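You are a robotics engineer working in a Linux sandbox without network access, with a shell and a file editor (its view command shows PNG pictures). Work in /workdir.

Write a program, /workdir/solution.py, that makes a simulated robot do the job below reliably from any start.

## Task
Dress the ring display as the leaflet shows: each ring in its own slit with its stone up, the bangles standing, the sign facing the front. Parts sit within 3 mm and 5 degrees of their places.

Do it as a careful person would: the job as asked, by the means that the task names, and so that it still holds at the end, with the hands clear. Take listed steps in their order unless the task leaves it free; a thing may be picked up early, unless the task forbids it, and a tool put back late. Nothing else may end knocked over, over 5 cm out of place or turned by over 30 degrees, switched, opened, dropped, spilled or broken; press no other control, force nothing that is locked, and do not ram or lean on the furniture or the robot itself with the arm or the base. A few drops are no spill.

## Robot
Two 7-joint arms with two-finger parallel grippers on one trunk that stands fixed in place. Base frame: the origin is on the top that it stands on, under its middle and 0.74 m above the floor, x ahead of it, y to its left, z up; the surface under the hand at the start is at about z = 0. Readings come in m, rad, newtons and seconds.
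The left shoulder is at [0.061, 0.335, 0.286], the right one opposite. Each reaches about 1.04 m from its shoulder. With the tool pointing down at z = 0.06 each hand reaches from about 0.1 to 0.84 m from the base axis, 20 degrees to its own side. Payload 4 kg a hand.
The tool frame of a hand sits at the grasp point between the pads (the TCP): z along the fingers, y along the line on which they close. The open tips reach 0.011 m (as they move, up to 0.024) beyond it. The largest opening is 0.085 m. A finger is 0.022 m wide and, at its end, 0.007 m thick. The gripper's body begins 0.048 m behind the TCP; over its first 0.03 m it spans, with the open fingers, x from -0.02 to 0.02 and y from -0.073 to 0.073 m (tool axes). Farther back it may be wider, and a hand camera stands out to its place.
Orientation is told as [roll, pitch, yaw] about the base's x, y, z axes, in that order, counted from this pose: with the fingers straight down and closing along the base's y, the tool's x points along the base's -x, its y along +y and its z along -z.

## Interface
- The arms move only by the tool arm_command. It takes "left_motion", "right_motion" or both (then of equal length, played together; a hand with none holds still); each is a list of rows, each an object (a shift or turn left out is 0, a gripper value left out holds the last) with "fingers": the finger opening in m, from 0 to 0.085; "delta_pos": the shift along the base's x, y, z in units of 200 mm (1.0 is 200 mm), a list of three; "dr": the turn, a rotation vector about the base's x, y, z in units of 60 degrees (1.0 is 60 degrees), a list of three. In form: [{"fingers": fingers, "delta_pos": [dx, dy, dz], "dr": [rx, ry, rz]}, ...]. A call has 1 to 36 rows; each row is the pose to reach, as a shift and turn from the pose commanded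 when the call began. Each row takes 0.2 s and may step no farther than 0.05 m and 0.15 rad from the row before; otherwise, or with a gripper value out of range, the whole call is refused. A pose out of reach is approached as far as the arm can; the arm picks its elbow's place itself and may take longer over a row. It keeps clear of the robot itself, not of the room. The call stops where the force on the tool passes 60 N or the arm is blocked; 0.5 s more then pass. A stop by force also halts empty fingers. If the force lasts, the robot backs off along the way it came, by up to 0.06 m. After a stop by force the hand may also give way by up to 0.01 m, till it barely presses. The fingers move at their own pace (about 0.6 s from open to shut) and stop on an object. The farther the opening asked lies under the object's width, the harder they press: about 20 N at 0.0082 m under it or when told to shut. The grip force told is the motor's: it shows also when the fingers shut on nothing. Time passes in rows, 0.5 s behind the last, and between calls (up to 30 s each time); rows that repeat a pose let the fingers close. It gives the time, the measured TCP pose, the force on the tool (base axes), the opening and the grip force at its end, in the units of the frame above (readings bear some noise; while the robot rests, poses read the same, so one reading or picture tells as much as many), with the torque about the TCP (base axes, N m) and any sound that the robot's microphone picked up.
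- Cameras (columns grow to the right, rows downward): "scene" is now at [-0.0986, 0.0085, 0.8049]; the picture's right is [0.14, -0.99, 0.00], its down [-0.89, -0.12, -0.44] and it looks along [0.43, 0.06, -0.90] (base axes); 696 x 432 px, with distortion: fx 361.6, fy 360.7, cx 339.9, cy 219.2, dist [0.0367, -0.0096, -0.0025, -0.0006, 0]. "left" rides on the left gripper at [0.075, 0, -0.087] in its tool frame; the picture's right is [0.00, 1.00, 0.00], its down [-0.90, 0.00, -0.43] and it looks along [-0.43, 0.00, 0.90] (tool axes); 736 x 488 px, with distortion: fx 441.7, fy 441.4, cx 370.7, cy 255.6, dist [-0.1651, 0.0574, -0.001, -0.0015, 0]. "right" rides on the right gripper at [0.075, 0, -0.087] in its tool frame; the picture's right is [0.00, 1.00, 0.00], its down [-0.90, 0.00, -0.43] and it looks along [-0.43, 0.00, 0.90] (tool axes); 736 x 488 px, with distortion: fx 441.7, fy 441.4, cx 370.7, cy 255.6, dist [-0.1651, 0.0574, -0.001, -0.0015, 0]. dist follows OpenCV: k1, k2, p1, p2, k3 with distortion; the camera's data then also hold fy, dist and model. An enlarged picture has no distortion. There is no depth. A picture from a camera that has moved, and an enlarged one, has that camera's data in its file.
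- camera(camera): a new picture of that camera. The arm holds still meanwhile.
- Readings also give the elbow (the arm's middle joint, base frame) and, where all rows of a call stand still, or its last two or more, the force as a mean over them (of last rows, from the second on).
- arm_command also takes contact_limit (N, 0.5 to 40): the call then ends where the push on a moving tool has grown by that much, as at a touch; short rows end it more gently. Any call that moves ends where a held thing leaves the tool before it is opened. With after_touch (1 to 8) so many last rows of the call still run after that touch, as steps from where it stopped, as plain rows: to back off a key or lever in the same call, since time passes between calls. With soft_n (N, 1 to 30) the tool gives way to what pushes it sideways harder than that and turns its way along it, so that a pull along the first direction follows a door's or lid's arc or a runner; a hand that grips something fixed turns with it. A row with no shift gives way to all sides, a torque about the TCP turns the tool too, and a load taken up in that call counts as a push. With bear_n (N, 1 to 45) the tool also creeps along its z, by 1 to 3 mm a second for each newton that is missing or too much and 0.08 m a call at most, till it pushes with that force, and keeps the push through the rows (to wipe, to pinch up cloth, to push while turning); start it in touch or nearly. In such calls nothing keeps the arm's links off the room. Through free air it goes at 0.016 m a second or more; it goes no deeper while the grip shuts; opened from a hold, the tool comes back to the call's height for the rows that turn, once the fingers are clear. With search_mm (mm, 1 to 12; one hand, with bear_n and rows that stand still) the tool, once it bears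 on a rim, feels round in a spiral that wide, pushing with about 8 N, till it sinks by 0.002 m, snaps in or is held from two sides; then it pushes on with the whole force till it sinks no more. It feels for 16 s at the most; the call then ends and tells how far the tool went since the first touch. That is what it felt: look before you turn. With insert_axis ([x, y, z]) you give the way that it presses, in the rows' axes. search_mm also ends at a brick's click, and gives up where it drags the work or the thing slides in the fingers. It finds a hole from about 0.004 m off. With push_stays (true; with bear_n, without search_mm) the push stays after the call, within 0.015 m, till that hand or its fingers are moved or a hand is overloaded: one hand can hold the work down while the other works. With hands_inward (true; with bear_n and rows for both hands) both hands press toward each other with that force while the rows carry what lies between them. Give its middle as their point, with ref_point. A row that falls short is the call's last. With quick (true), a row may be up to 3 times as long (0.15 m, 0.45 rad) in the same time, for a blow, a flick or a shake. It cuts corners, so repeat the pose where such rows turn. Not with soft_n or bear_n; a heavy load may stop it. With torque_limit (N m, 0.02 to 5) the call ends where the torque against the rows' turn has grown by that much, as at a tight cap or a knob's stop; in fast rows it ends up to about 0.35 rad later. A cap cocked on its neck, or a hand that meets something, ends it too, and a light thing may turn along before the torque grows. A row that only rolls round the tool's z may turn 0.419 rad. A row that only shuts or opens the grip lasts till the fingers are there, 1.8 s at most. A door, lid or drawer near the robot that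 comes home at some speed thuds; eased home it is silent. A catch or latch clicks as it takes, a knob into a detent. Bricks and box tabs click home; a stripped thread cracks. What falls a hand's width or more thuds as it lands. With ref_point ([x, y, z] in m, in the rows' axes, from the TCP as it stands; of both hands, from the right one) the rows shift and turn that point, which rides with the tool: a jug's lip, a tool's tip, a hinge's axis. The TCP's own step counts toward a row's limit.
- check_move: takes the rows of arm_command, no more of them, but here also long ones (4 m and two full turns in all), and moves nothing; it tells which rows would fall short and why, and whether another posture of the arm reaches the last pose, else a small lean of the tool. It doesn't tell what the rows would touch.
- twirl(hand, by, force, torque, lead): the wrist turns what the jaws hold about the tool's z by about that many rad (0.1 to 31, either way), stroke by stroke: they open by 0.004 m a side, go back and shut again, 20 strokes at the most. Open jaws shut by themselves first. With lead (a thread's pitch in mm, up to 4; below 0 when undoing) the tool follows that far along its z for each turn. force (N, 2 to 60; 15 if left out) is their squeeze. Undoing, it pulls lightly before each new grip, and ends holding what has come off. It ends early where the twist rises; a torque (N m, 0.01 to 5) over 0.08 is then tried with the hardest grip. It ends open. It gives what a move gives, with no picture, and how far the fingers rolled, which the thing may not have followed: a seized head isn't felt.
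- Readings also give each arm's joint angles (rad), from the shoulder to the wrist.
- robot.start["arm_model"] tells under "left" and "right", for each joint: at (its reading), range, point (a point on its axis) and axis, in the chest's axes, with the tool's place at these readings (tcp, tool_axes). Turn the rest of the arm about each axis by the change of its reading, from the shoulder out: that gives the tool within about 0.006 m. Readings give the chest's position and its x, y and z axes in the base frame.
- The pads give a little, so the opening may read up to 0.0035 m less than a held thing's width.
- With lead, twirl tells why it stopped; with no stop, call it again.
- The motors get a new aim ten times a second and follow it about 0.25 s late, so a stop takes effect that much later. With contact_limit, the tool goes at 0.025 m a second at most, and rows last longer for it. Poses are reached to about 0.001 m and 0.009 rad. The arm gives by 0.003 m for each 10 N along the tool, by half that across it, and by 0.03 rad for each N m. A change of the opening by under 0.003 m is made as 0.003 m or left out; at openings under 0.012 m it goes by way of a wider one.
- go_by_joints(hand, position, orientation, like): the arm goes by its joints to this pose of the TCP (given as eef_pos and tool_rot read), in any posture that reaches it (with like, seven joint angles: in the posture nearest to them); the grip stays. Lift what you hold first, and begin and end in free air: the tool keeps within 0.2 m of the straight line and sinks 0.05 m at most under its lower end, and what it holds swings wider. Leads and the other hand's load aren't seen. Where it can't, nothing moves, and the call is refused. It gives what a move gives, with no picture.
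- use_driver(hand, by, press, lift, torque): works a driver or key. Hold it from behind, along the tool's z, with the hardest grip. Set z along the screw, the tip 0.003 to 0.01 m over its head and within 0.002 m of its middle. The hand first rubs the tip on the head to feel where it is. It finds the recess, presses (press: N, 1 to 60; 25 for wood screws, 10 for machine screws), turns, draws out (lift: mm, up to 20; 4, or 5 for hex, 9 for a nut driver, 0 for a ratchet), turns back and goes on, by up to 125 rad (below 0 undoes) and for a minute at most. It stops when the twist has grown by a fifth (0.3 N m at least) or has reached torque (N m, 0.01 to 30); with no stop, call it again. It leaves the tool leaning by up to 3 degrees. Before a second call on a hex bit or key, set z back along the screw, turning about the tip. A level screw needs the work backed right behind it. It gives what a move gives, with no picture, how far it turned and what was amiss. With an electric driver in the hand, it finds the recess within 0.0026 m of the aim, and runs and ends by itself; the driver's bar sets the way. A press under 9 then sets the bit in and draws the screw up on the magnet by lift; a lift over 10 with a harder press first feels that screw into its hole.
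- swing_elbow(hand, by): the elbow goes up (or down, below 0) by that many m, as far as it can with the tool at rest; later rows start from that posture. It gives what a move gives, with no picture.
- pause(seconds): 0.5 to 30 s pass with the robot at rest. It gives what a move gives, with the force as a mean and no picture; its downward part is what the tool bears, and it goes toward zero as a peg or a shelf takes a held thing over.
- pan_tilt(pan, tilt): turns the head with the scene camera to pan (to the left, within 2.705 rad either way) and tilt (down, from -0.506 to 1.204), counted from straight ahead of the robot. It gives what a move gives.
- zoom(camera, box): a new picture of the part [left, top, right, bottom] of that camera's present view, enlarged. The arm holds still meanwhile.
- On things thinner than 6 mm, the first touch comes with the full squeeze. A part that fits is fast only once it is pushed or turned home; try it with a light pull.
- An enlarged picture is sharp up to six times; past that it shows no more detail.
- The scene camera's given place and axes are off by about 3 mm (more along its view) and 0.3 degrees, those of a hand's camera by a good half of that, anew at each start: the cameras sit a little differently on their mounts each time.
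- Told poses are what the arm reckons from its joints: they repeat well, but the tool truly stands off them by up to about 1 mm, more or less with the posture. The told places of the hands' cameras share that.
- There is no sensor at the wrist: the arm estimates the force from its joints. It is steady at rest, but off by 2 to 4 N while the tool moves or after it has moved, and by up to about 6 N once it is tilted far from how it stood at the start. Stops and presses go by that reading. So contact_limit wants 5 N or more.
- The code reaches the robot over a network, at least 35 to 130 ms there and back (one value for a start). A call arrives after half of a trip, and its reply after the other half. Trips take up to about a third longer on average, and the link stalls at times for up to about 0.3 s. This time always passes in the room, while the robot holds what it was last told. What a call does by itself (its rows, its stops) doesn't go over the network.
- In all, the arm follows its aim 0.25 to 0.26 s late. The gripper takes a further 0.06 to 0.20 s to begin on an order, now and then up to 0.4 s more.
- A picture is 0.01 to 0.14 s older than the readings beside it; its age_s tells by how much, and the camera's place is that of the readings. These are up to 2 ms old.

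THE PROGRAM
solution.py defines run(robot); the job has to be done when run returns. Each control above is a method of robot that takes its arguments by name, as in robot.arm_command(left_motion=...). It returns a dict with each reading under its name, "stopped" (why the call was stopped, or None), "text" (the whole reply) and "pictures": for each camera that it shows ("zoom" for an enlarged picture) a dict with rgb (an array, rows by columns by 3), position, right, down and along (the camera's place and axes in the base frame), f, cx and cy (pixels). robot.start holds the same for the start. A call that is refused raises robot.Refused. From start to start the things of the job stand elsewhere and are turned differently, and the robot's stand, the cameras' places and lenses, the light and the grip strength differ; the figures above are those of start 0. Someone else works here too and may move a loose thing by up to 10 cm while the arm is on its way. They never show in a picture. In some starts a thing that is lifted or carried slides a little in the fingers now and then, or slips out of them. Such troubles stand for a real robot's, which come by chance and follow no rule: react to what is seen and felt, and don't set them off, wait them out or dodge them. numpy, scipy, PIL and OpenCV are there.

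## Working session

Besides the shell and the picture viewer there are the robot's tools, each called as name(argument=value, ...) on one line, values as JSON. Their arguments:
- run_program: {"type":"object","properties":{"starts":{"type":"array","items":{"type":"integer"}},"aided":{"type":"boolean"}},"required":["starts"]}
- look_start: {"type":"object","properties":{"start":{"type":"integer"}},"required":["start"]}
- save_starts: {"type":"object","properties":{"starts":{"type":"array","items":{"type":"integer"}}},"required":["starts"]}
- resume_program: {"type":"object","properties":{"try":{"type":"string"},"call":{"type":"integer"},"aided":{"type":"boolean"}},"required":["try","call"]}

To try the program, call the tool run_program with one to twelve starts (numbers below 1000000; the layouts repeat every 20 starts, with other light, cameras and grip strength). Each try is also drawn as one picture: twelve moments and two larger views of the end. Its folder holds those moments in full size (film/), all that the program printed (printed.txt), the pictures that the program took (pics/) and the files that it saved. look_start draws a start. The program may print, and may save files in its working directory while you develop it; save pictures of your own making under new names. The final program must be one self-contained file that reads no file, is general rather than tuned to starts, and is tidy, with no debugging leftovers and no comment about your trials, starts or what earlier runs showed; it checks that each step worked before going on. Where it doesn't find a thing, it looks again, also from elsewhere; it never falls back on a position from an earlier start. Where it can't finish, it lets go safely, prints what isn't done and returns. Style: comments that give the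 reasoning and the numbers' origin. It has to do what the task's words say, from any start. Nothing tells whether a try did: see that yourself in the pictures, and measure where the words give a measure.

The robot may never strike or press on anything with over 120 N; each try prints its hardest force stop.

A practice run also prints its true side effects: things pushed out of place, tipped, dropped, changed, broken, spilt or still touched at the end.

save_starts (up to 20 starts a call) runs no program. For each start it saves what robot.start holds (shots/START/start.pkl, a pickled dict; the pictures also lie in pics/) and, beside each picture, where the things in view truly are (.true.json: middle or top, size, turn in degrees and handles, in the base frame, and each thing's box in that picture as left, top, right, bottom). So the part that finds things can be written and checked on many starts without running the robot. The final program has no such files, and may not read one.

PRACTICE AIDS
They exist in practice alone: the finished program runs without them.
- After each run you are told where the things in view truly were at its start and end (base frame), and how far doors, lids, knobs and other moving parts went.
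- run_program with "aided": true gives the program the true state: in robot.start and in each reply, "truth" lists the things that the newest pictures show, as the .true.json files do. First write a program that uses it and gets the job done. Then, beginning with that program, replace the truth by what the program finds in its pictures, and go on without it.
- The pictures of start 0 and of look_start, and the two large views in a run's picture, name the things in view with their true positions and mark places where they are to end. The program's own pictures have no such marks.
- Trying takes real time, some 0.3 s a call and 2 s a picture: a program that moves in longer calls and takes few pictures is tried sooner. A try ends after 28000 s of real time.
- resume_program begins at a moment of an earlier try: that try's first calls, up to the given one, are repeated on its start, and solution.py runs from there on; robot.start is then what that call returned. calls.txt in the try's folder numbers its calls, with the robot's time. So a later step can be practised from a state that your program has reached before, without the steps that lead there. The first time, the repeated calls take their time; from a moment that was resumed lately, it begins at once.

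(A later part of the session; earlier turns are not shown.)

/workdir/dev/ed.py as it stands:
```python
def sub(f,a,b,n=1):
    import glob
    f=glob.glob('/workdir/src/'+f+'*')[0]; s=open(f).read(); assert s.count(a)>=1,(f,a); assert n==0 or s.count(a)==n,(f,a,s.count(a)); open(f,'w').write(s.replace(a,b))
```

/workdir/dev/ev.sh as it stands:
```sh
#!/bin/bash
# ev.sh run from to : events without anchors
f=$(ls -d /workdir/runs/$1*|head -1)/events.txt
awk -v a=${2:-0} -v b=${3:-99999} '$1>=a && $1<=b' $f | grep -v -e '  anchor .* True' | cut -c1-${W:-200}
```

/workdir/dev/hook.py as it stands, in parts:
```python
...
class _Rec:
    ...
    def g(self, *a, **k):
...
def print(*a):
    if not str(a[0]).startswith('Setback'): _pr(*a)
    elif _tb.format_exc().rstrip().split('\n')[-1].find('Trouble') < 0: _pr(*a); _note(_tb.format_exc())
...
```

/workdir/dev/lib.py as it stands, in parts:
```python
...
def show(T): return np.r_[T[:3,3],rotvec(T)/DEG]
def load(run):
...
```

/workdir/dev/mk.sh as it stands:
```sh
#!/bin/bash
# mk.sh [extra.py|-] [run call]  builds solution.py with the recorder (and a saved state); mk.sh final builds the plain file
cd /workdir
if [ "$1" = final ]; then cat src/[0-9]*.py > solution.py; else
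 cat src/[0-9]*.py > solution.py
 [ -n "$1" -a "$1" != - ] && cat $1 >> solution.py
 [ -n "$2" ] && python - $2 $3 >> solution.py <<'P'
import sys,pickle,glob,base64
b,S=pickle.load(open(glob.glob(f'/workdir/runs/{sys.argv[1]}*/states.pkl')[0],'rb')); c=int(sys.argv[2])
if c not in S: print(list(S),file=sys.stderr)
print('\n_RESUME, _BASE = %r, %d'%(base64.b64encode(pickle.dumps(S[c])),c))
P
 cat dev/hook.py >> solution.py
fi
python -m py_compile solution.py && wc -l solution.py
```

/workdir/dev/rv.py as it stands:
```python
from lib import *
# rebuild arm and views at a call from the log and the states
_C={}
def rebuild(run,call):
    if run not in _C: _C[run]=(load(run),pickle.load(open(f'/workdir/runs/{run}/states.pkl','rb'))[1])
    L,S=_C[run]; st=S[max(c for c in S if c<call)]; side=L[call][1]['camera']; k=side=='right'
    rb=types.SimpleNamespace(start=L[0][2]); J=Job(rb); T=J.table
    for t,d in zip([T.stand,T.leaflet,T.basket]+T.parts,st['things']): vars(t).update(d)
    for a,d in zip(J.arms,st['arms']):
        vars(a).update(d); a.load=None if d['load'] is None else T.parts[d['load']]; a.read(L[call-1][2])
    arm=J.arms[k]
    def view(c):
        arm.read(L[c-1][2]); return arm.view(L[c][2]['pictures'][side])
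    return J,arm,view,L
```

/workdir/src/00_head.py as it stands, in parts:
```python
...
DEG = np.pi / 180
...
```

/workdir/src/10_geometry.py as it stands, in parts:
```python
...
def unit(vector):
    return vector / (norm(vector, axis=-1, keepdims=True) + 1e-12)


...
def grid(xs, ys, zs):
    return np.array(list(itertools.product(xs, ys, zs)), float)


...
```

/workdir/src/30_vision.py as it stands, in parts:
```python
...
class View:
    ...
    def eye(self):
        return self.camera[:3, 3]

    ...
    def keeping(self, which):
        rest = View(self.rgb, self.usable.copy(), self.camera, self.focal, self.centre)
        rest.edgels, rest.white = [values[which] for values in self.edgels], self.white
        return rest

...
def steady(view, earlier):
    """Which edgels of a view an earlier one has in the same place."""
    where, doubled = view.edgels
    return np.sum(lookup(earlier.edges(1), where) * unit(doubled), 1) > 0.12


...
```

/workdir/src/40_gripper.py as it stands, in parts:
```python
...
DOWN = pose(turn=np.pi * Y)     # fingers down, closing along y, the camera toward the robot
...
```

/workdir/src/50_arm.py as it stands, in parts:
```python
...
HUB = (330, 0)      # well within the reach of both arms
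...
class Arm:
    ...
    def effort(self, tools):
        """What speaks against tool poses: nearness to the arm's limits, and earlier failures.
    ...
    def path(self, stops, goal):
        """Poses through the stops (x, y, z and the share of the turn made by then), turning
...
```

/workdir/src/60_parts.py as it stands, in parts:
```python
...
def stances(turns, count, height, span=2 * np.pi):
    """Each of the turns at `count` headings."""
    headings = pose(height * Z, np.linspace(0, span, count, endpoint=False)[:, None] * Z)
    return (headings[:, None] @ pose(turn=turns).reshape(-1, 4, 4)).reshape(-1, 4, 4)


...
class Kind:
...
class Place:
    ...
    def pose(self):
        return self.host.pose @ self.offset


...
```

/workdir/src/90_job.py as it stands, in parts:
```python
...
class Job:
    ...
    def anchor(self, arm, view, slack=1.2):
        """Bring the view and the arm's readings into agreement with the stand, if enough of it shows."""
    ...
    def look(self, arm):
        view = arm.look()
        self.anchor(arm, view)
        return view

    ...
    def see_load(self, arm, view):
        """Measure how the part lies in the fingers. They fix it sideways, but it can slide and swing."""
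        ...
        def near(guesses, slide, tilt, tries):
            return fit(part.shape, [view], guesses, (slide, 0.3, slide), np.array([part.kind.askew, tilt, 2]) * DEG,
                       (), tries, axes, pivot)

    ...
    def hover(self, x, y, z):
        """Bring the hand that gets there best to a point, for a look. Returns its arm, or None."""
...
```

View /workdir/v/a.png

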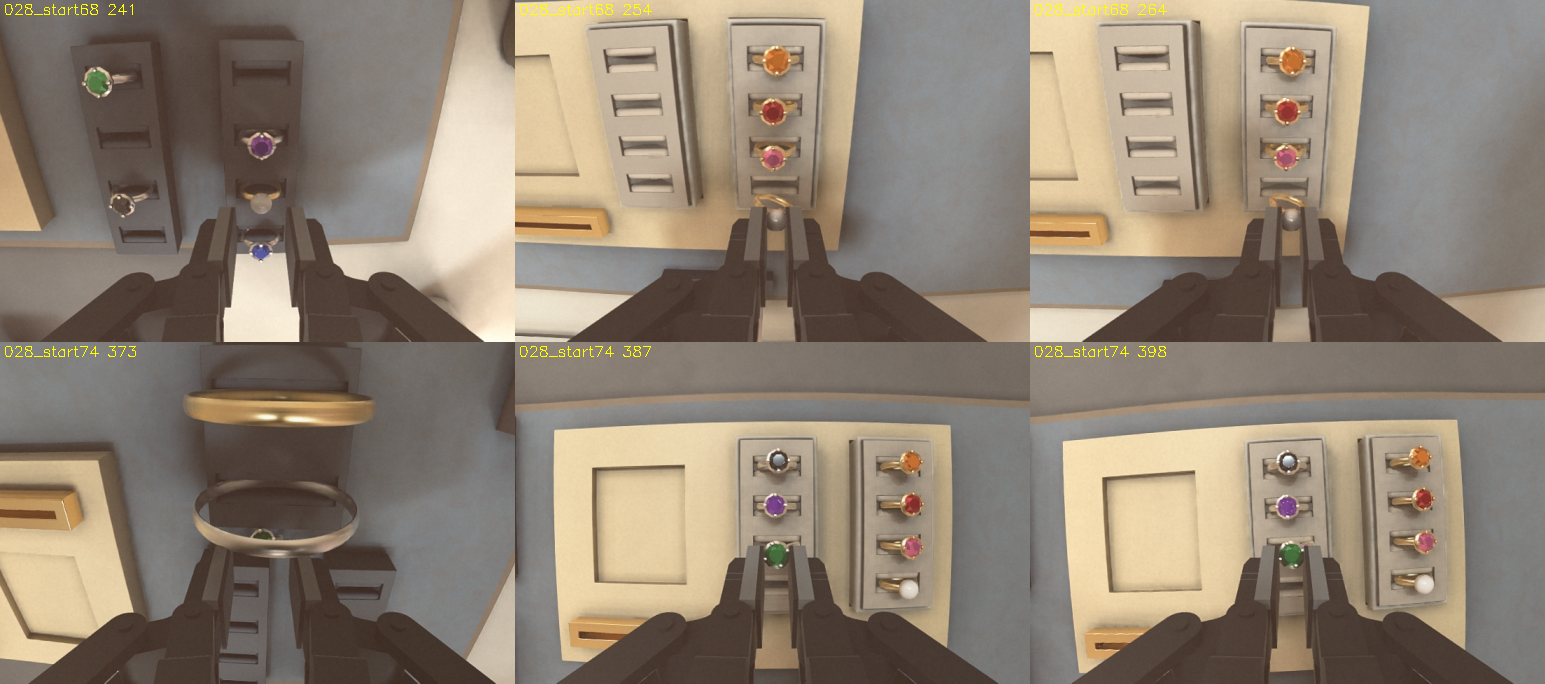

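```bash
cd /workdir; cat > /tmp/e4.py <<'E'
import sys; sys.path.insert(0,'dev')
from ed import sub
sub('60','''    tilt: float = 3.6 ''','''    twists: np.ndarray = field(default_factory=lambda: np.eye(4)[None])     # how it may snap round in the fingers
    tilt: float = 3.6 ''')
sub('60','''    return Kind(shape, grips, np.vstack([stances(tilts, 24, 13)''','''    # The head has facets, and a grip on their corners may snap to the next pair of faces.
    twists = pose(head * Z, np.array([0 * Z, X, -X, Z, -Z]) * 21 * DEG) @ pose(-head * Z)
    return Kind(shape, grips, np.vstack([stances(tilts, 24, 13)''')
sub('60','''DEG * X)), askew=4, blur=1.8,''','''DEG * X)), twists=twists, askew=4, blur=1.8,''')
sub('90','near(part.pose, 5, 10, 90)','near(part.pose @ part.kind.twists, 5, 10, 120)')
E
python /tmp/e4.py; dev/mk.sh -; cd dev; cat > t50.py <<'E'
# replay see_load for rings
from rv import *
import re,rv
for run in sys.argv[1:]:
    run,_,only=run.partition(':')
    ev=[l for l in open(f'/workdir/runs/{run}/events.txt') if 'load d' in l]
    for l in ev:
        c=int(l.split()[0])
        if only and str(c) not in only.split(','): continue
        J,arm,view,L=rebuild(run,c)
        if not arm.load or arm.load.sort!='ring': continue
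        e=view(max(j for j in range(c) if L[j][0]=='camera')); v=view(c); J.anchor(arm,v); old=arm.hold; F=[]
        import lib; g=Job.see_load.__globals__; f0=g['fit']
        def ff(*a,**k): F.append(f0(*a,**k)); return F[-1]
        g['fit']=ff
        try: J.see_load(arm,v.keeping(steady(v,e)))
        except Trouble as t: print(t)
        g['fit']=f0
        d=show(inv(old)@arm.hold)
        if only or norm(d[3:])>6 or F[1].score-F[0].score>.025: print(run,c,arm.load.name,'gap %.1f'%arm.gap,d.round(1),['q%.2f c%.2f s%.2f'%(f.quality,f.coverage,f.score) for f in F],show(inv(old)@inv(arm.pose)@F[1].pose)[3:].round(),'was',l.split('load d')[1].split(')')[0].split('|')[1],l.split('T [')[-1][-8:-1])
    rv._C.clear()
E
time python t50.py 028_start68:254,264 028_start74:387,398 026_start58:322 026_start67:286 026_start56:276 028_start73 028_start82 028_start69 028_start72 028_start80 028_start83
```

```text
2095 solution.py
028_start68 254 pearl ring gap 9.1 [ -1.6   0.5  -0.6   0.3   6.6 -22.5] ['q0.36 c0.56 s0.01', 'q0.50 c0.57 s0.11'] [  0.   7. -22.] was 4.8 3.4 -1.8  tilt 6
028_start68 264 pearl ring gap 9.1 [ -0.3  -0.8   0.6  -4.    2.3 -20.8] ['q0.43 c0.49 s0.04', 'q0.50 c0.56 s0.11'] [ -4.   2. -21.] was 2.7 5.7 -0.1  tilt 5
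028_start74 387 green ring gap 11.6 [-0.1  0.1 -0.7  0.7  0.9  2.6] ['q0.31 c0.46 s-0.00', 'q0.31 c0.57 s0.00'] [-19.  -6.  -0.] was 0.7 0.8 2.6  tilt 5
028_start74 398 green ring gap 11.6 [ 0.  -0.2 -0.6 -0.5 -0.1 -0.5] ['q0.30 c0.47 s-0.00', 'q0.31 c0.62 s-0.00'] [ -1.  -6. -22.] was -0.5 -0.1 -0.5  tilt 4
026_start58 322 pearl ring gap 9.2 [ 0.4  4.1 -1.8 18.8 -1.7 -1.7] ['q0.54 c0.76 s0.10', 'q0.54 c0.76 s0.17'] [19. -2. -2.] was 18.4 -0.7 -2.0 tilt 19
026_start67 286 pearl ring gap 9.2 [ 1.3  3.9  0.7 16.7  1.3 -1. ] ['q0.58 c0.73 s0.15', 'q0.57 c0.74 s0.19'] [17.  1. -1.] was 15.8 1.3 -0.8 tilt 18
026_start56 276 pearl ring gap 10.1 [-0.  -2.1  0.  -8.2  0.9 -0.7] ['q0.40 c0.70 s0.05', 'q0.39 c0.75 s0.05'] [-7.  1.  1.] was -8.2 0.8 -0.7  tilt 7
028_start73 173 orange ring gap 12.0 [ 0.2 -1.9  0.7 -9.1  0.8  0.8] ['q0.36 c0.78 s0.03', 'q0.36 c0.76 s0.02'] [-11.   2.   1.] was -9.1 0.9 0.7  tilt 9
028_start73 328 purple ring gap 12.0 [  0.8  -3.7   2.2 -16.7   0.4   3.6] ['q0.41 c0.81 s0.02', 'q0.41 c0.80 s0.07'] [-17.   0.   4.] was -15.3 0.4 3.4 tilt 14
028_start82 272 pink ring gap 12.0 [-0.6 -2.   0.3 -7.4  1.  -0.5] ['q0.38 c0.80 s0.05', 'q0.38 c0.80 s0.05'] [-7.  2. -0.] was -7.5 0.9 -0.5  tilt 8
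real	1m4.457s
user	1m4.145s
sys	0m0.926s
```

```bash
cd /workdir; cat > /tmp/e5.py <<'E'
import sys; sys.path.insert(0,'dev')
from ed import sub
sub('90','''        found = wide if wide.score > close.score + 0.04 else close
''','''        # The grip is trusted unless the picture clearly speaks against it, and less with every fumble.
        found = wide if wide.score > close.score + 0.04 - 0.015 * self.fumbles else close
''')
E
python /tmp/e5.py; dev/mk.sh -; W=200 dev/ev.sh 028_start69 355 375 | cut -c1-200 | head -8;  W=200 dev/ev.sh 028_start84 255 330 | head -30
```

```text
2096 solution.py
 357  443.7   see purple ring (197.5 -350.2 25.4|-0.8 -0.3 0.1) q0.36 c1.35 s0.08 / *q0.36 c1.35 s0.07 m0.46  T [ 197 -350   29] tilt 1
 360  448.6   grasp gap 12.5 err (0.0 -0.4 0.5|0.0 0.1 -0.2)
 362  451.2 PUT purple ring (197.3 -348.9 54.7|-0.9 -0.3 0.3) left w12 c0.0 C1 tool (192.1 -348.4 88.8|0.9 0.4 -179.7) -> (199.5 -84.8 77.0|-0.0 0.1 -0.3) 
 363  453.0 TROUBLE no way for the left arm
 363  453.0 PUT purple ring (197.2 -349.2 79.0|-0.9 -0.3 0.3) left w12 c0.0 C4 tool (192.0 -348.7 113.1|0.9 0.4 -179.7) -> (199.5 -84.8 77.0|-0.0 0.1 -0.3) 
 372  464.8   load d (0.2 -0.6 0.1|-2.4 0.1 0.5) *q0.38 c0.78 s0.06 / q0.39 c0.78 s0.06 off (0.3 -1.5 21.7|-2.5 0.1 0.7)T [194 -83  67] tilt 2
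 372  464.8   host d (0.1 0.0 0.0|0.0 -0.0 -0.0) q0.61 c0.51 s0.16
 374  469.2   release off (0.0 -0.1 0.7|-0.1 0.1 0.2) F [1.2 3.5 0.5]
 259  327.9   load d (-0.1 -0.2 0.4|-0.7 -0.0 0.6) *q0.30 c0.77 s-0.00 / q0.30 c0.74 s-0.00 off (-0.4 -0.6 21.4|-0.6 -0.2 0.6)T [244 -17  67] tilt 2
 259  327.9   host d (-0.1 0.1 0.0|-0.0 -0.0 0.1) q0.64 c0.50 s0.17
 261  332.0   release off (0.4 0.2 0.6|-0.1 -0.3 -0.0) F [ 0.8 -1.2  1.7]
 265  336.9   host d (-0.4 -0.1 0.0|0.0 -0.0 -0.1) q0.61 c0.70 s0.22
 265  336.9   see red ring (248.9 -12.1 42.2|-0.3 -0.4 179.6) q0.51 c0.67 s0.14 / *q0.50 c0.67 s0.13 m0.82 DONE off (-0.1 -0.2 0.1|-0.3 -0.4 -0.2) T [243 -18  46] tilt 1
 265  336.9 TAKE pink ring (159.8 -298.9 3.6|-19.2 78.6 59.9) left w27 c6.0 C52 tool (158.5 -295.3 25.7|-0.0 -15.0 168.7) -> (300.1 158.3 34.2|0.1 -18.7 135.0) REFUGE
 275  358.4   see pink ring (161.2 -298.6 6.2|-7.6 81.4 65.4) *q0.41 c0.98 s0.10 / q0.39 c0.98 s0.08 m0.49  T [ 154 -301    4] tilt 80
 275  358.4 TROUBLE no room or no reach for the hand at the pink ring
 275  358.4 NO PLAN pink ring
 275  358.4 TROUBLE no room for the fingers at the pink ring
 275  358.4 NO PLAN pink ring
 275  358.4 TROUBLE no room for the fingers at the pink ring
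 275  358.4 NO PLAN pink ring
 275  358.4 TROUBLE no room for the fingers at the pink ring
 275  358.4 NO PLAN pink ring
 275  358.4 TROUBLE no room for the fingers at the pink ring
 275  358.4 TAKE pink ring (161.2 -298.6 6.2|-7.6 81.4 65.4) left w21 c5.7 C58 tool (159.6 -299.6 26.0|0.0 -15.0 -147.1) -> (346.0 156.6 31.8|-2.3 -14.1 140.6) REFUGE
 280  364.4   see pink ring (159.6 -298.7 3.6|-0.8 80.2 73.9) q0.41 c0.97 s0.11 / *q0.40 c0.97 s0.09 m0.17  T [ 154 -301    4] tilt 80
 284  367.3   see pink ring (159.8 -298.5 3.4|4.0 80.1 78.8) q0.40 c1.94 s0.19 / *q0.40 c1.94 s0.18 m0.32  T [ 154 -301    4] tilt 80
 287  372.7   grasp gap 21.1 err (0.9 -0.4 -0.5|-0.0 -0.1 -0.0)
 289  375.2 PUT pink ring (159.4 -298.8 52.5|4.0 80.1 78.8) left w21 c0.0 C36 tool (158.5 -299.2 75.4|0.0 -15.1 -145.2) -> (297.2 156.6 34.9|-0.0 -14.1 140.0) REFUGE
 297  383.4   anchor left False q0.23 c0.01 s0.01 bias [7.  5.1 0.4]
 297  383.4   load d (-0.2 -0.4 1.3|-1.1 0.4 0.9) *q0.48 c0.82 s0.14 / q0.48 c0.81 s0.14 T [295 150  25] tilt 79
 299  386.7   touch F [ 0.  -1.9  0.5] 
 299  386.7   release  F [ 0.  -1.9  0.5]
 303  391.6   anchor left False q0.30 c0.02 s0.01 bias [7.  5.1 0.4]
 303  391.6   see pink ring (297.8 156.4 12.3|-0.7 79.9 -3.0) q0.44 c0.97 s0.13 / *q0.43 c0.97 s0.12 m0.64  T [294 151  13] tilt 80
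 303  391.6 TAKE pink ring (297.8 156.4 12.3|-0.7 79.9 -3.0) left w21 c0.0 C21 tool (292.8 156.6 33.3|0.0 -0.0 177.7) -> (360.0 -51.4 211.0|0.0 45.9 90.0) HANDOVER (360.0 -89.8 229.0|0.1 -45.9 89.8)
 308  396.4   anchor left False q0.83 c0.06 s0.03 bias [7.  5.1 0.4]
 308  396.4   see pink ring (298.5 156.4 11.1|22.5 74.2 22.6) *q0.46 c0.97 s0.15 / q0.40 c0.97 s0.09 m0.60  T [294 151  13] tilt 80
```

```bash
cd /workdir; cat > /tmp/e6.py <<'E'
import sys; sys.path.insert(0,'dev')
from ed import sub
sub('90','''        """Bring the hand that gets there best to a point, for a look. Returns its arm, or None."""
        tools = pose((x, y, z), np.arange(8)[:, None] * np.pi / 4 * Z) @ DOWN
        costs = np.array([arm.effort(tools) + 2 * arm.parked for arm in self.arms])
''','''        """Bring the hand that gets there best to a point, or near it, for a look. Returns its arm, or None."""
        shifts, yaws, _ = grid((0, 30, 60), np.arange(8) * np.pi / 4, [0]).T
        inward = unit(np.array([HUB[0] - x, HUB[1] - y, 0]))
        tools = pose((x, y, z) + np.outer(shifts, inward), np.outer(yaws, Z)) @ DOWN
        costs = np.array([arm.effort(tools) + 2 * arm.parked + shifts / 8 for arm in self.arms])
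''')
E
python /tmp/e6.py; dev/mk.sh -; cd dev; python - <<'E'
from rv import *
J,arm,view,L=rebuild('028_start84',275)
J.park=lambda a:0; 
for a in J.arms: a.fingers=lambda *g:0
J.travel=lambda a,t:print(a.side,show(t@DOWN).round())
for p in ((161,-298,120),(300,0,120),(400,450,170),(220,-450,170),(330,0,120)): print(p,J.hover(*p) is None)
E
```

```text
2098 solution.py
left [ 176. -272.  120.    0.   -0.  180.]
(161, -298, 120) False
right [ 300.    0.  120.   -0.   -0. -135.]
(300, 0, 120) False
left [400. 450. 170.   0.  -0. 180.]
(400, 450, 170) False
right [ 220. -450.  170.    0.   -0.  135.]
(220, -450, 170) False
right [ 330.    0.  120.   -0.   -0. -135.]
(330, 0, 120) False
```

```bash
cd /workdir; ls; ls dev; ls runs | tail -20; wc -l solution.py dev/src/* 2>/dev/null; cat dev/mk.sh
```

```text
__pycache__
dev
pics
runs
shots
solution.py
src
start0
v
base.py
cam4.npy
collect1.py
ed.py
ev.sh
g1.py
g2.py
g3.py
g4.py
g5.py
geo.py
hook.py
lib.py
lm.py
mk.sh
mont.py
ring012.pkl
rv.py
t1.py
t10.py
t11.py
t12.py
t13.py
t14.py
t15.py
t16.py
t17.py
t18.py
t19.py
t2.py
t20.py
t21.py
t22.py
t23.py
t24.py
t25.py
t26.py
t27.py
t28.py
t29.py
t3.py
t30.py
t31.py
t32.py
t33.py
t34.py
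t35.py
t36.py
t37.py
t38.py
t39.py
t4.py
t40.py
t41.py
t42.py
t43.py
t44.py
t45.py
t46.py
t47.py
t48.py
t49.py
t5.py
t50.py
t6.py
t7.py
t8.py
t9.py
world24.pkl
world34.pkl
x1.py
026_start56
026_start57
026_start58
026_start59
026_start65
026_start66
026_start67
027_start58
028_start68
028_start69
028_start70
028_start71
028_start72
028_start73
028_start74
028_start80
028_start81
028_start82
028_start83
028_start84
  2098 solution.py
  2098 total
#!/bin/bash
# mk.sh [extra.py|-] [run call]  builds solution.py with the recorder (and a saved state); mk.sh final builds the plain file
cd /workdir
if [ "$1" = final ]; then cat src/[0-9]*.py > solution.py; else
 cat src/[0-9]*.py > solution.py
 [ -n "$1" -a "$1" != - ] && cat $1 >> solution.py
 [ -n "$2" ] && python - $2 $3 >> solution.py <<'P'
import sys,pickle,glob,base64
b,S=pickle.load(open(glob.glob(f'/workdir/runs/{sys.argv[1]}*/states.pkl')[0],'rb')); c=int(sys.argv[2])
if c not in S: print(list(S),file=sys.stderr)
print('\n_RESUME, _BASE = %r, %d'%(base64.b64encode(pickle.dumps(S[c])),c))
P
 cat dev/hook.py >> solution.py
fi
python -m py_compile solution.py && wc -l solution.py
```

```bash
cd /workdir; cat src/00_head.py src/10_geometry.py src/20_shapes.py
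```

```text
"""Dress the ring display as its leaflet shows.

Lengths are in mm and angles in rad. A pose is a 4x4 matrix into the base frame.

Every thing is found by fitting a model of its edges to the pictures: first in the
scene camera's, then in those of the hand that takes it. A held part is measured
again, together with its place, just before it goes in, and checked afterwards.
"""
import itertools
from contextlib import suppress
from dataclasses import dataclass, field, replace
from functools import cached_property

import cv2
import numpy as np
from numpy.lib.stride_tricks import sliding_window_view
from numpy.linalg import inv, norm
from scipy.spatial import KDTree
from scipy.spatial.transform import Rotation

DEG = np.pi / 180
X, Y, Z = np.eye(3)


class Trouble(Exception):
    """A step did not work out; the job decides whether to try again."""


class Controls:
    """The robot's controls, with a refusal raised as trouble like any other."""

    def __init__(self, robot):
        self.robot, self.start = robot, robot.start

    def __getattr__(self, name):
        def control(**arguments):
            try:
                return getattr(self.robot, name)(**arguments)
            except self.robot.Refused as refusal:
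                raise Trouble(f"{name} was refused: {refusal}") from None

        return control


# ---------------------------------------------------------------- geometry

def pose(shift=(0, 0, 0), turn=(0, 0, 0)):
    """A pose from a shift and a rotation vector; both may be stacks."""
    shift, turn = np.broadcast_arrays(np.array(shift, float), np.array(turn, float))
    matrix = np.zeros(shift.shape[:-1] + (4, 4))
    matrix[..., :3, :3] = Rotation.from_rotvec(turn.copy()).as_matrix()
    matrix[..., :3, 3] = shift
    matrix[..., 3, 3] = 1
    return matrix


def apply(matrix, points):
    """Points (n x 3) moved by one pose or by each of a stack."""
    return points @ np.swapaxes(matrix[..., :3, :3], -1, -2) + matrix[..., None, :3, 3]


def rotvec(matrix):
    return Rotation.from_matrix(matrix[..., :3, :3]).as_rotvec()


def nudged(matrix, shift=(0, 0, 0), turn=(0, 0, 0)):
    """The pose shifted, and turned about its own origin, in the base's axes."""
    result = pose(shift, turn) @ matrix
    result[..., :3, 3] = matrix[..., :3, 3] + shift
    return result


def apart(a, b):
    """Distance and angle between two poses."""
    return norm(a[..., :3, 3] - b[..., :3, 3], axis=-1), norm(rotvec(inv(a) @ b), axis=-1)


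def unit(vector):
    return vector / (norm(vector, axis=-1, keepdims=True) + 1e-12)


def angle_between(a, b):
    return np.arctan2(norm(np.cross(a, b), axis=-1), np.sum(a * b, -1))


def swing(a, b):
    """The shortest turn that takes direction a to direction b."""
    return unit(np.cross(a, b)) * angle_between(a, b)


def box(x, y, z):
    """A box from its three spans; a single number is a half span about zero."""
    return np.array([span if np.ndim(span) else (-span, span) for span in (x, y, z)], float).T


def grid(xs, ys, zs):
    return np.array(list(itertools.product(xs, ys, zs)), float)


def corners(a_box):
    return grid(*a_box.T)


def carved(solid, hollow):
    """The slabs that are left of a box round a hollow."""
    if (np.minimum(solid[1], hollow[1]) <= np.maximum(solid[0], hollow[0])).any():
        return [solid]
    slabs, core = [], solid.copy()
    for axis, side in itertools.product((2, 1, 0), (0, 1)):
        slab = core.copy()
        slab[1 - side, axis] = hollow[side, axis]
        if slab[1, axis] > slab[0, axis]:
            slabs.append(slab)
            core[side, axis] = hollow[side, axis]
    return slabs


def ray_spans(starts, ways, boxes):
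    """How far along each ray it enters and leaves each box."""
    scale = 1 / np.where(abs(ways) < 1e-9, 1e-9, ways)[..., None, :]
    low, high = ((boxes[:, side] - starts[..., None, :]) * scale for side in (0, 1))
    return np.minimum(low, high).max(-1), np.maximum(low, high).min(-1)


def placed_boxes(poses, boxes):
    """Boxes that ride on poses, as rows: middle, three axes, half sizes."""
    middles = apply(poses, boxes.mean(1))
    axes = np.swapaxes(poses[..., None, :3, :3], -1, -2)
    rows = np.zeros(middles.shape[:-1] + (5, 3))
    rows[..., 0, :], rows[..., 1:4, :], rows[..., 4, :] = middles, axes, (boxes[:, 1] - boxes[:, 0]) / 2
    return rows


def separation(a, b):
    """The gap between pairs of placed boxes along their best separating axis."""
    crossed = np.cross(a[:, 1:4, None], b[:, None, 1:4]).reshape(-1, 9, 3)
    axes = unit(np.concatenate([a[:, 1:4], b[:, 1:4], crossed], 1))
    gaps = abs(axes @ (a[:, 0] - b[:, 0])[..., None])
    for rows in (a, b):
        gaps = gaps - abs(axes @ np.swapaxes(rows[:, 1:4], 1, 2)) @ rows[:, 4, :, None]
    return np.where(norm(axes, axis=2) > 0.5, gaps[..., 0], -np.inf).max(1)


def clearance(moving, fixed, ample=30):
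    """The least gap, up to `ample`, between each set of moving boxes and the fixed ones."""
    def extent(rows):
        return np.einsum("...ij,...i->...j", abs(rows[..., 1:4, :]), rows[..., 4, :])

    if len(moving) > 100:       # the pairs take much memory
        return np.concatenate([clearance(some, fixed, ample) for some in np.array_split(moving, len(moving) // 50)])
    rough = abs(moving[:, :, None, 0] - fixed[:, 0]) - extent(moving)[:, :, None] - extent(fixed)
    which, one, other = np.nonzero(rough.max(-1) < ample)
    least = np.full(len(moving), float(ample))
    np.minimum.at(least, which, separation(moving[which, one], fixed[other]))
    return least


def between(a, b, step=45, turn=0.13):
    """Poses on the straight way from a to b, without a, in steps no longer than given."""
    distance, angle = apart(a, b)
    count = int(max(distance / step, angle / turn)) + 1
    share = np.arange(1, count + 1)[:, None] / count
    return nudged(a, share * (b - a)[:3, 3], share * rotvec(b @ inv(a)))


# ---------------------------------------------------------------- shapes

class Shape:
    """A thing's edges, for finding it, and its solid boxes, for keeping clear of it.

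    An edge point has a place, a direction and, where the edge is the outline of a
    rounded rod, the two half axes of the rod's section and the side that it lies on.
    The tinted points are those whose colour tells the thing from others of its shape.
    """

    def __init__(self, edges, solids, pockets=(), opaque=None, tinted=()):
        self.edges, self.tinted = np.vstack(edges), np.reshape(tinted, (-1, 3))
        self.points, self.tangents, self.axis_a, self.axis_b = np.split(self.edges, 4, axis=1)
        self.pockets = np.reshape(pockets, (-1, 2, 3))
        self.opaque = np.reshape(solids if opaque is None else opaque, (-1, 2, 3))
        # A recess takes a finger, and light. A slot is too narrow for either.
        self.recesses = self.pockets[np.ptp(self.pockets, axis=1)[:, :2].min(1) > 22]
        for recess in self.recesses:
            solids = [slab for solid in solids for slab in carved(solid, recess)]
        self.solids = np.array(solids)
        self.bounds = np.array([self.solids[:, 0].min(0), self.solids[:, 1].max(0)])
        self.radius = norm(corners(self.bounds), axis=1).max()

    def outline(self, eyes):
        """The edge points as seen from each eye, and the normals of their planes of sight."""
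        planes = unit(np.cross(self.tangents, self.points - eyes))
        a, b = (np.sum(planes * axis, -1, keepdims=True) for axis in (self.axis_a, self.axis_b))
        return self.points + (a * self.axis_a + b * self.axis_b) / (np.hypot(a, b) + 1e-9), planes

    def hides(self, points, eyes, own=False):
        """Which points the shape covers from the eyes. What stands in a slot is lost in its shadow."""
        if not len(self.opaque):
            return np.zeros(points.shape[:-1], bool)
        ways = unit(eyes - points)
        free = np.zeros(points.shape[:-1] + (1,))
        hollows = self.pockets if own else self.recesses
        if len(hollows):
            enter, leave = ray_spans(points, ways, hollows + [[-0.2], [0.2]])
            free = np.where((enter <= 0) & (leave > 0), leave, 0).max(-1, keepdims=True)
        enter, leave = ray_spans(points, ways, self.opaque + ([[0.15], [-0.15]] if own else 0))
        return (leave > np.maximum(enter, free)).any(-1)


def line(a, b, spacing, rod=0):
    """Edge points along a straight edge, or along the left-hand outline of a rod of that radius."""
    a, b = np.array(a, float), np.array(b, float)
    count = max(round(norm(b - a) / spacing), 2)
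    along = unit(b - a)
    first = unit(np.cross(along, Z if abs(along[2]) < 0.9 else X))
    points = a + (b - a) * (np.arange(count)[:, None] + 0.5) / count
    return np.hstack([points, np.tile([*along, *rod * first, *rod * np.cross(along, first)], (count, 1))])


def rim(a_box, spacing, level=1):
    """The four edges round a box's top, or with level 0 round its bottom."""
    (x0, y0, _), (x1, y1, _) = a_box
    ring = [(x, y, a_box[level, 2]) for x, y in ((x0, y0), (x1, y0), (x1, y1), (x0, y1), (x0, y0))]
    return np.vstack([line(a, b, spacing) for a, b in zip(ring, ring[1:])])


def box_edges(a_box, spacing):
    uprights = [line((x, y, a_box[0, 2]), (x, y, a_box[1, 2]), spacing)
                for x in a_box[:, 0] for y in a_box[:, 1]]
    # The foot is often lost in its own shadow, so it gets fewer points.
    return np.vstack([rim(a_box, spacing), rim(a_box, 2 * spacing, 0)] + uprights)


def hoop(centre, normal, radius, count, radial, axial, sides=(1, -1)):
    """Both outlines of a round band whose section has these half widths."""
    first = unit(np.cross(normal, Y))
    angles = np.linspace(0, 2 * np.pi, count, endpoint=False)[:, None]
    out = np.cos(angles) * first + np.sin(angles) * np.cross(normal, first)
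    return np.vstack([np.hstack([centre + radius * out, side * np.cross(normal, out), radial * out,
                                 np.tile(axial * normal, (count, 1))]) for side in sides])


def slotted(body, slots, spacing, lined=False, tinted=()):
    """A box with slots in its top. A lined slot has a rolled lip along either side."""
    edges = [box_edges(body, spacing)] + [rim(slot, spacing) for slot in slots]
    for (x0, y0, _), (x1, y1, top) in slots if lined else ():
        edges += [line((x1 - 2, y0 + 2, top - 1.4), (x1 - 2, y1 - 2, top - 1.4), 0.7 * spacing, 1),
                  line((x0 + 2, y1 - 2, top - 1.4), (x0 + 2, y0 + 2, top - 1.4), 0.7 * spacing, 1)]
    return Shape(edges, [body], slots, tinted=tinted)


def joined(*shapes):
    return Shape([shape.edges for shape in shapes], np.vstack([shape.opaque for shape in shapes]),
                 np.vstack([shape.pockets for shape in shapes]))


def row_of(xs, x, y, z):
    return np.array([box(x, y, z) + (centre, 0, 0) for centre in xs])


# All sizes were measured in close pictures of the things. As a part sits on the deck,
# its x points to the back and its z up.
SLITS = (-31.5, -10.5, 10.5, 31.5)
BANGLE_SLOTS = (-16, 16)
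FRAME_HOLLOW = box(46.8, 20.3, (-5.5, 9.1))
FRAME = Shape([box_edges(box(48.9, 22.35, (-9.5, 9.1)), 6), rim(FRAME_HOLLOW, 6), rim(FRAME_HOLLOW, 8, 0)],
              [box(48.9, 22.35, (-9.5, 9.1))], [FRAME_HOLLOW], tinted=grid((-25, 0, 25), (-8, 0, 8), [-5.5]))
PAD = slotted(box(46, 19.5, 9), row_of(SLITS, 5.25, 12.6, (-2, 9)), 6, True, grid((-41, 0, 41), (-14, 0, 14), [9]))
BLOCK = slotted(box(35, 29, 13), row_of(BANGLE_SLOTS, 6.6, 26.1, (-2, 13)), 6, True,
                grid((-29, 0, 29), (-18, 0, 18), [13]))
CARD = box(1.5, 35, 37.5)
SIGN = Shape([box_edges(CARD, 4), line((-1.5, -31.4, 33.9), (-1.5, 31.4, 33.9), 4)]     # the printed border
             + [line((-1.5, y, -25), (-1.5, y, 33.9), 4) for y in (-31.4, 31.4)]
             # Seen edge on, only the short edges tell where it is.
             + [line((-1, y, z), (1, y, z), 0.4) for y in (-35, 35) for z in (-37.5, 37.5)], [CARD],
             tinted=grid([-1.5], (-25, 0, 25), (-18, 29)))
BANGLE = Shape([hoop(0, X, 29.7, 70, 1, 3)] + [line(-1.5 * end, 1.5 * end, 0.4, 30.7) for end in (X, -X)],
               [box(3, 30.7, 13), box(3, 23, 23), box(3, 13, 30.7)],
               opaque=(), tinted=hoop(0, X, 30, 24, 0, 0, (1,))[:, :3])
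BAND = hoop(0, X, 9.4, 32, 0.85, 1.3)
BAND_BOXES = [box(1.6, 10.3, 5), box(1.6, 8, 8), box(1.6, 5, 10.3)]
RING = Shape([BAND, hoop(13.2 * Z, Z, 5, 30, 0.8, 0.9, (-1,)), hoop(13.9 * Z, Z, 4.65, 22, 0, 0, (1,))],
             BAND_BOXES + [box(5.7, 5.7, (11, 16.6))],
             opaque=[box(3.7, 1.5, (11.5, 13.6)), box(1.5, 3.7, (11.5, 13.6)), box(2.8, 2.8, (11.5, 13.6))],
             tinted=np.vstack([hoop(15.8 * Z, Z, 1.4, 5, 0, 0, (1,)), hoop(14.8 * Z, Z, 3.3, 10, 0, 0, (1,))])[:, :3])
PEARL_RING = Shape([BAND] + [hoop(13.9 * Z, normal, 0, 16, 4.8, 4.8, (1,)) for normal in (X, Z)],
                   BAND_BOXES + [box(4.8, 4.8, (9.1, 18.7))], opaque=[box(2.5, 2.5, (11.4, 16.4))],
                   tinted=hoop(15 * Z, Z, 1.8, 7, 0, 0, (1,))[:, :3])

# The deck and the holders stand fixed on a felt board. The origin is the middle of the deck's top.
DECK_TOP, FELT = 24.1, -15.6
FRAME_RECESSES = [box(50, 23.5, (-5, 0)) + (-14, y, 0) for y in (83, 16)]
BLOCK_RECESS = box(36, 30, (-5, 0)) + (-14, -68, 0)
RECESSES = FRAME_RECESSES + [BLOCK_RECESS]
SOCKET = np.array([52, -68, 0])
DECK = joined(Shape([box_edges(box(75, 125, (FELT, 0)), 12)]
                    + [rim(recess, 8, level) for recess in RECESSES for level in (0, 1)],
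                    [box(75, 125, (FELT, 0))], RECESSES),
              slotted(box(8, 42, (0, 11)) + SOCKET, [box(2.05, 35.85, (1, 11)) + SOCKET], 7))
BOARD = box((-100, 140), 350, (-DECK_TOP, FELT))
RING_HOLDERS, HOLDER_SLITS = np.array([(-35, -185, 0), (-35, -250, 0)]), (-42, -14, 14, 42)
BANGLE_HOLDER, HOLDER_SLOTS = np.array([82, -205, 0]), (-19, 19)
SIGN_HOLDER = np.array([115, 40, 0])
STAND = joined(DECK,
               Shape([rim(BOARD - Z, 20), rim(box((-94, 134), 344, (FELT, FELT)), 20)], [BOARD]),
               *[slotted(box(56, 18, (FELT, 0)) + holder, row_of(HOLDER_SLITS, 5.5, 12.7, (-11, 0)) + holder, 14)
                 for holder in RING_HOLDERS],
               slotted(box(38, 30, (FELT, 2)) + BANGLE_HOLDER,
                       row_of(HOLDER_SLOTS, 5.75, 26.1, (-12, 2)) + BANGLE_HOLDER, 14),
               slotted(box(8, 42, (FELT, -5.5)) + SIGN_HOLDER, [box(2.05, 35.85, (-15, -5.5)) + SIGN_HOLDER], 14))

# Two more things to keep clear of: the leaflet, known by the grid of its panels, and a basket.
LEAFLET = Shape([line((0, -202, z), (0, 202, z), 12) for z in (7.6, 95, 183, 271)]
                + [line((0, y, 0), (0, y, 271), 12) for y in (-210, -202, 0, 202, 210)]
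                + [line((0, -210, 0), (0, 210, 0), 12)], [box((0, 60), 212, (0, 303))], opaque=())
BASKET = Shape([line((-110, y, z), (110, y, z), 10) for y, z in ((117, 84), (113, 0), (-117, 84), (-113, 0))]
               + [line((x, -90, z), (x, 90, z), 10) for x, z in ((142, 84), (137, 0), (-142, 84), (-137, 0))],
               [box(146, 121, (0, 95))], opaque=[box(132, 108, (0, 80))])
```

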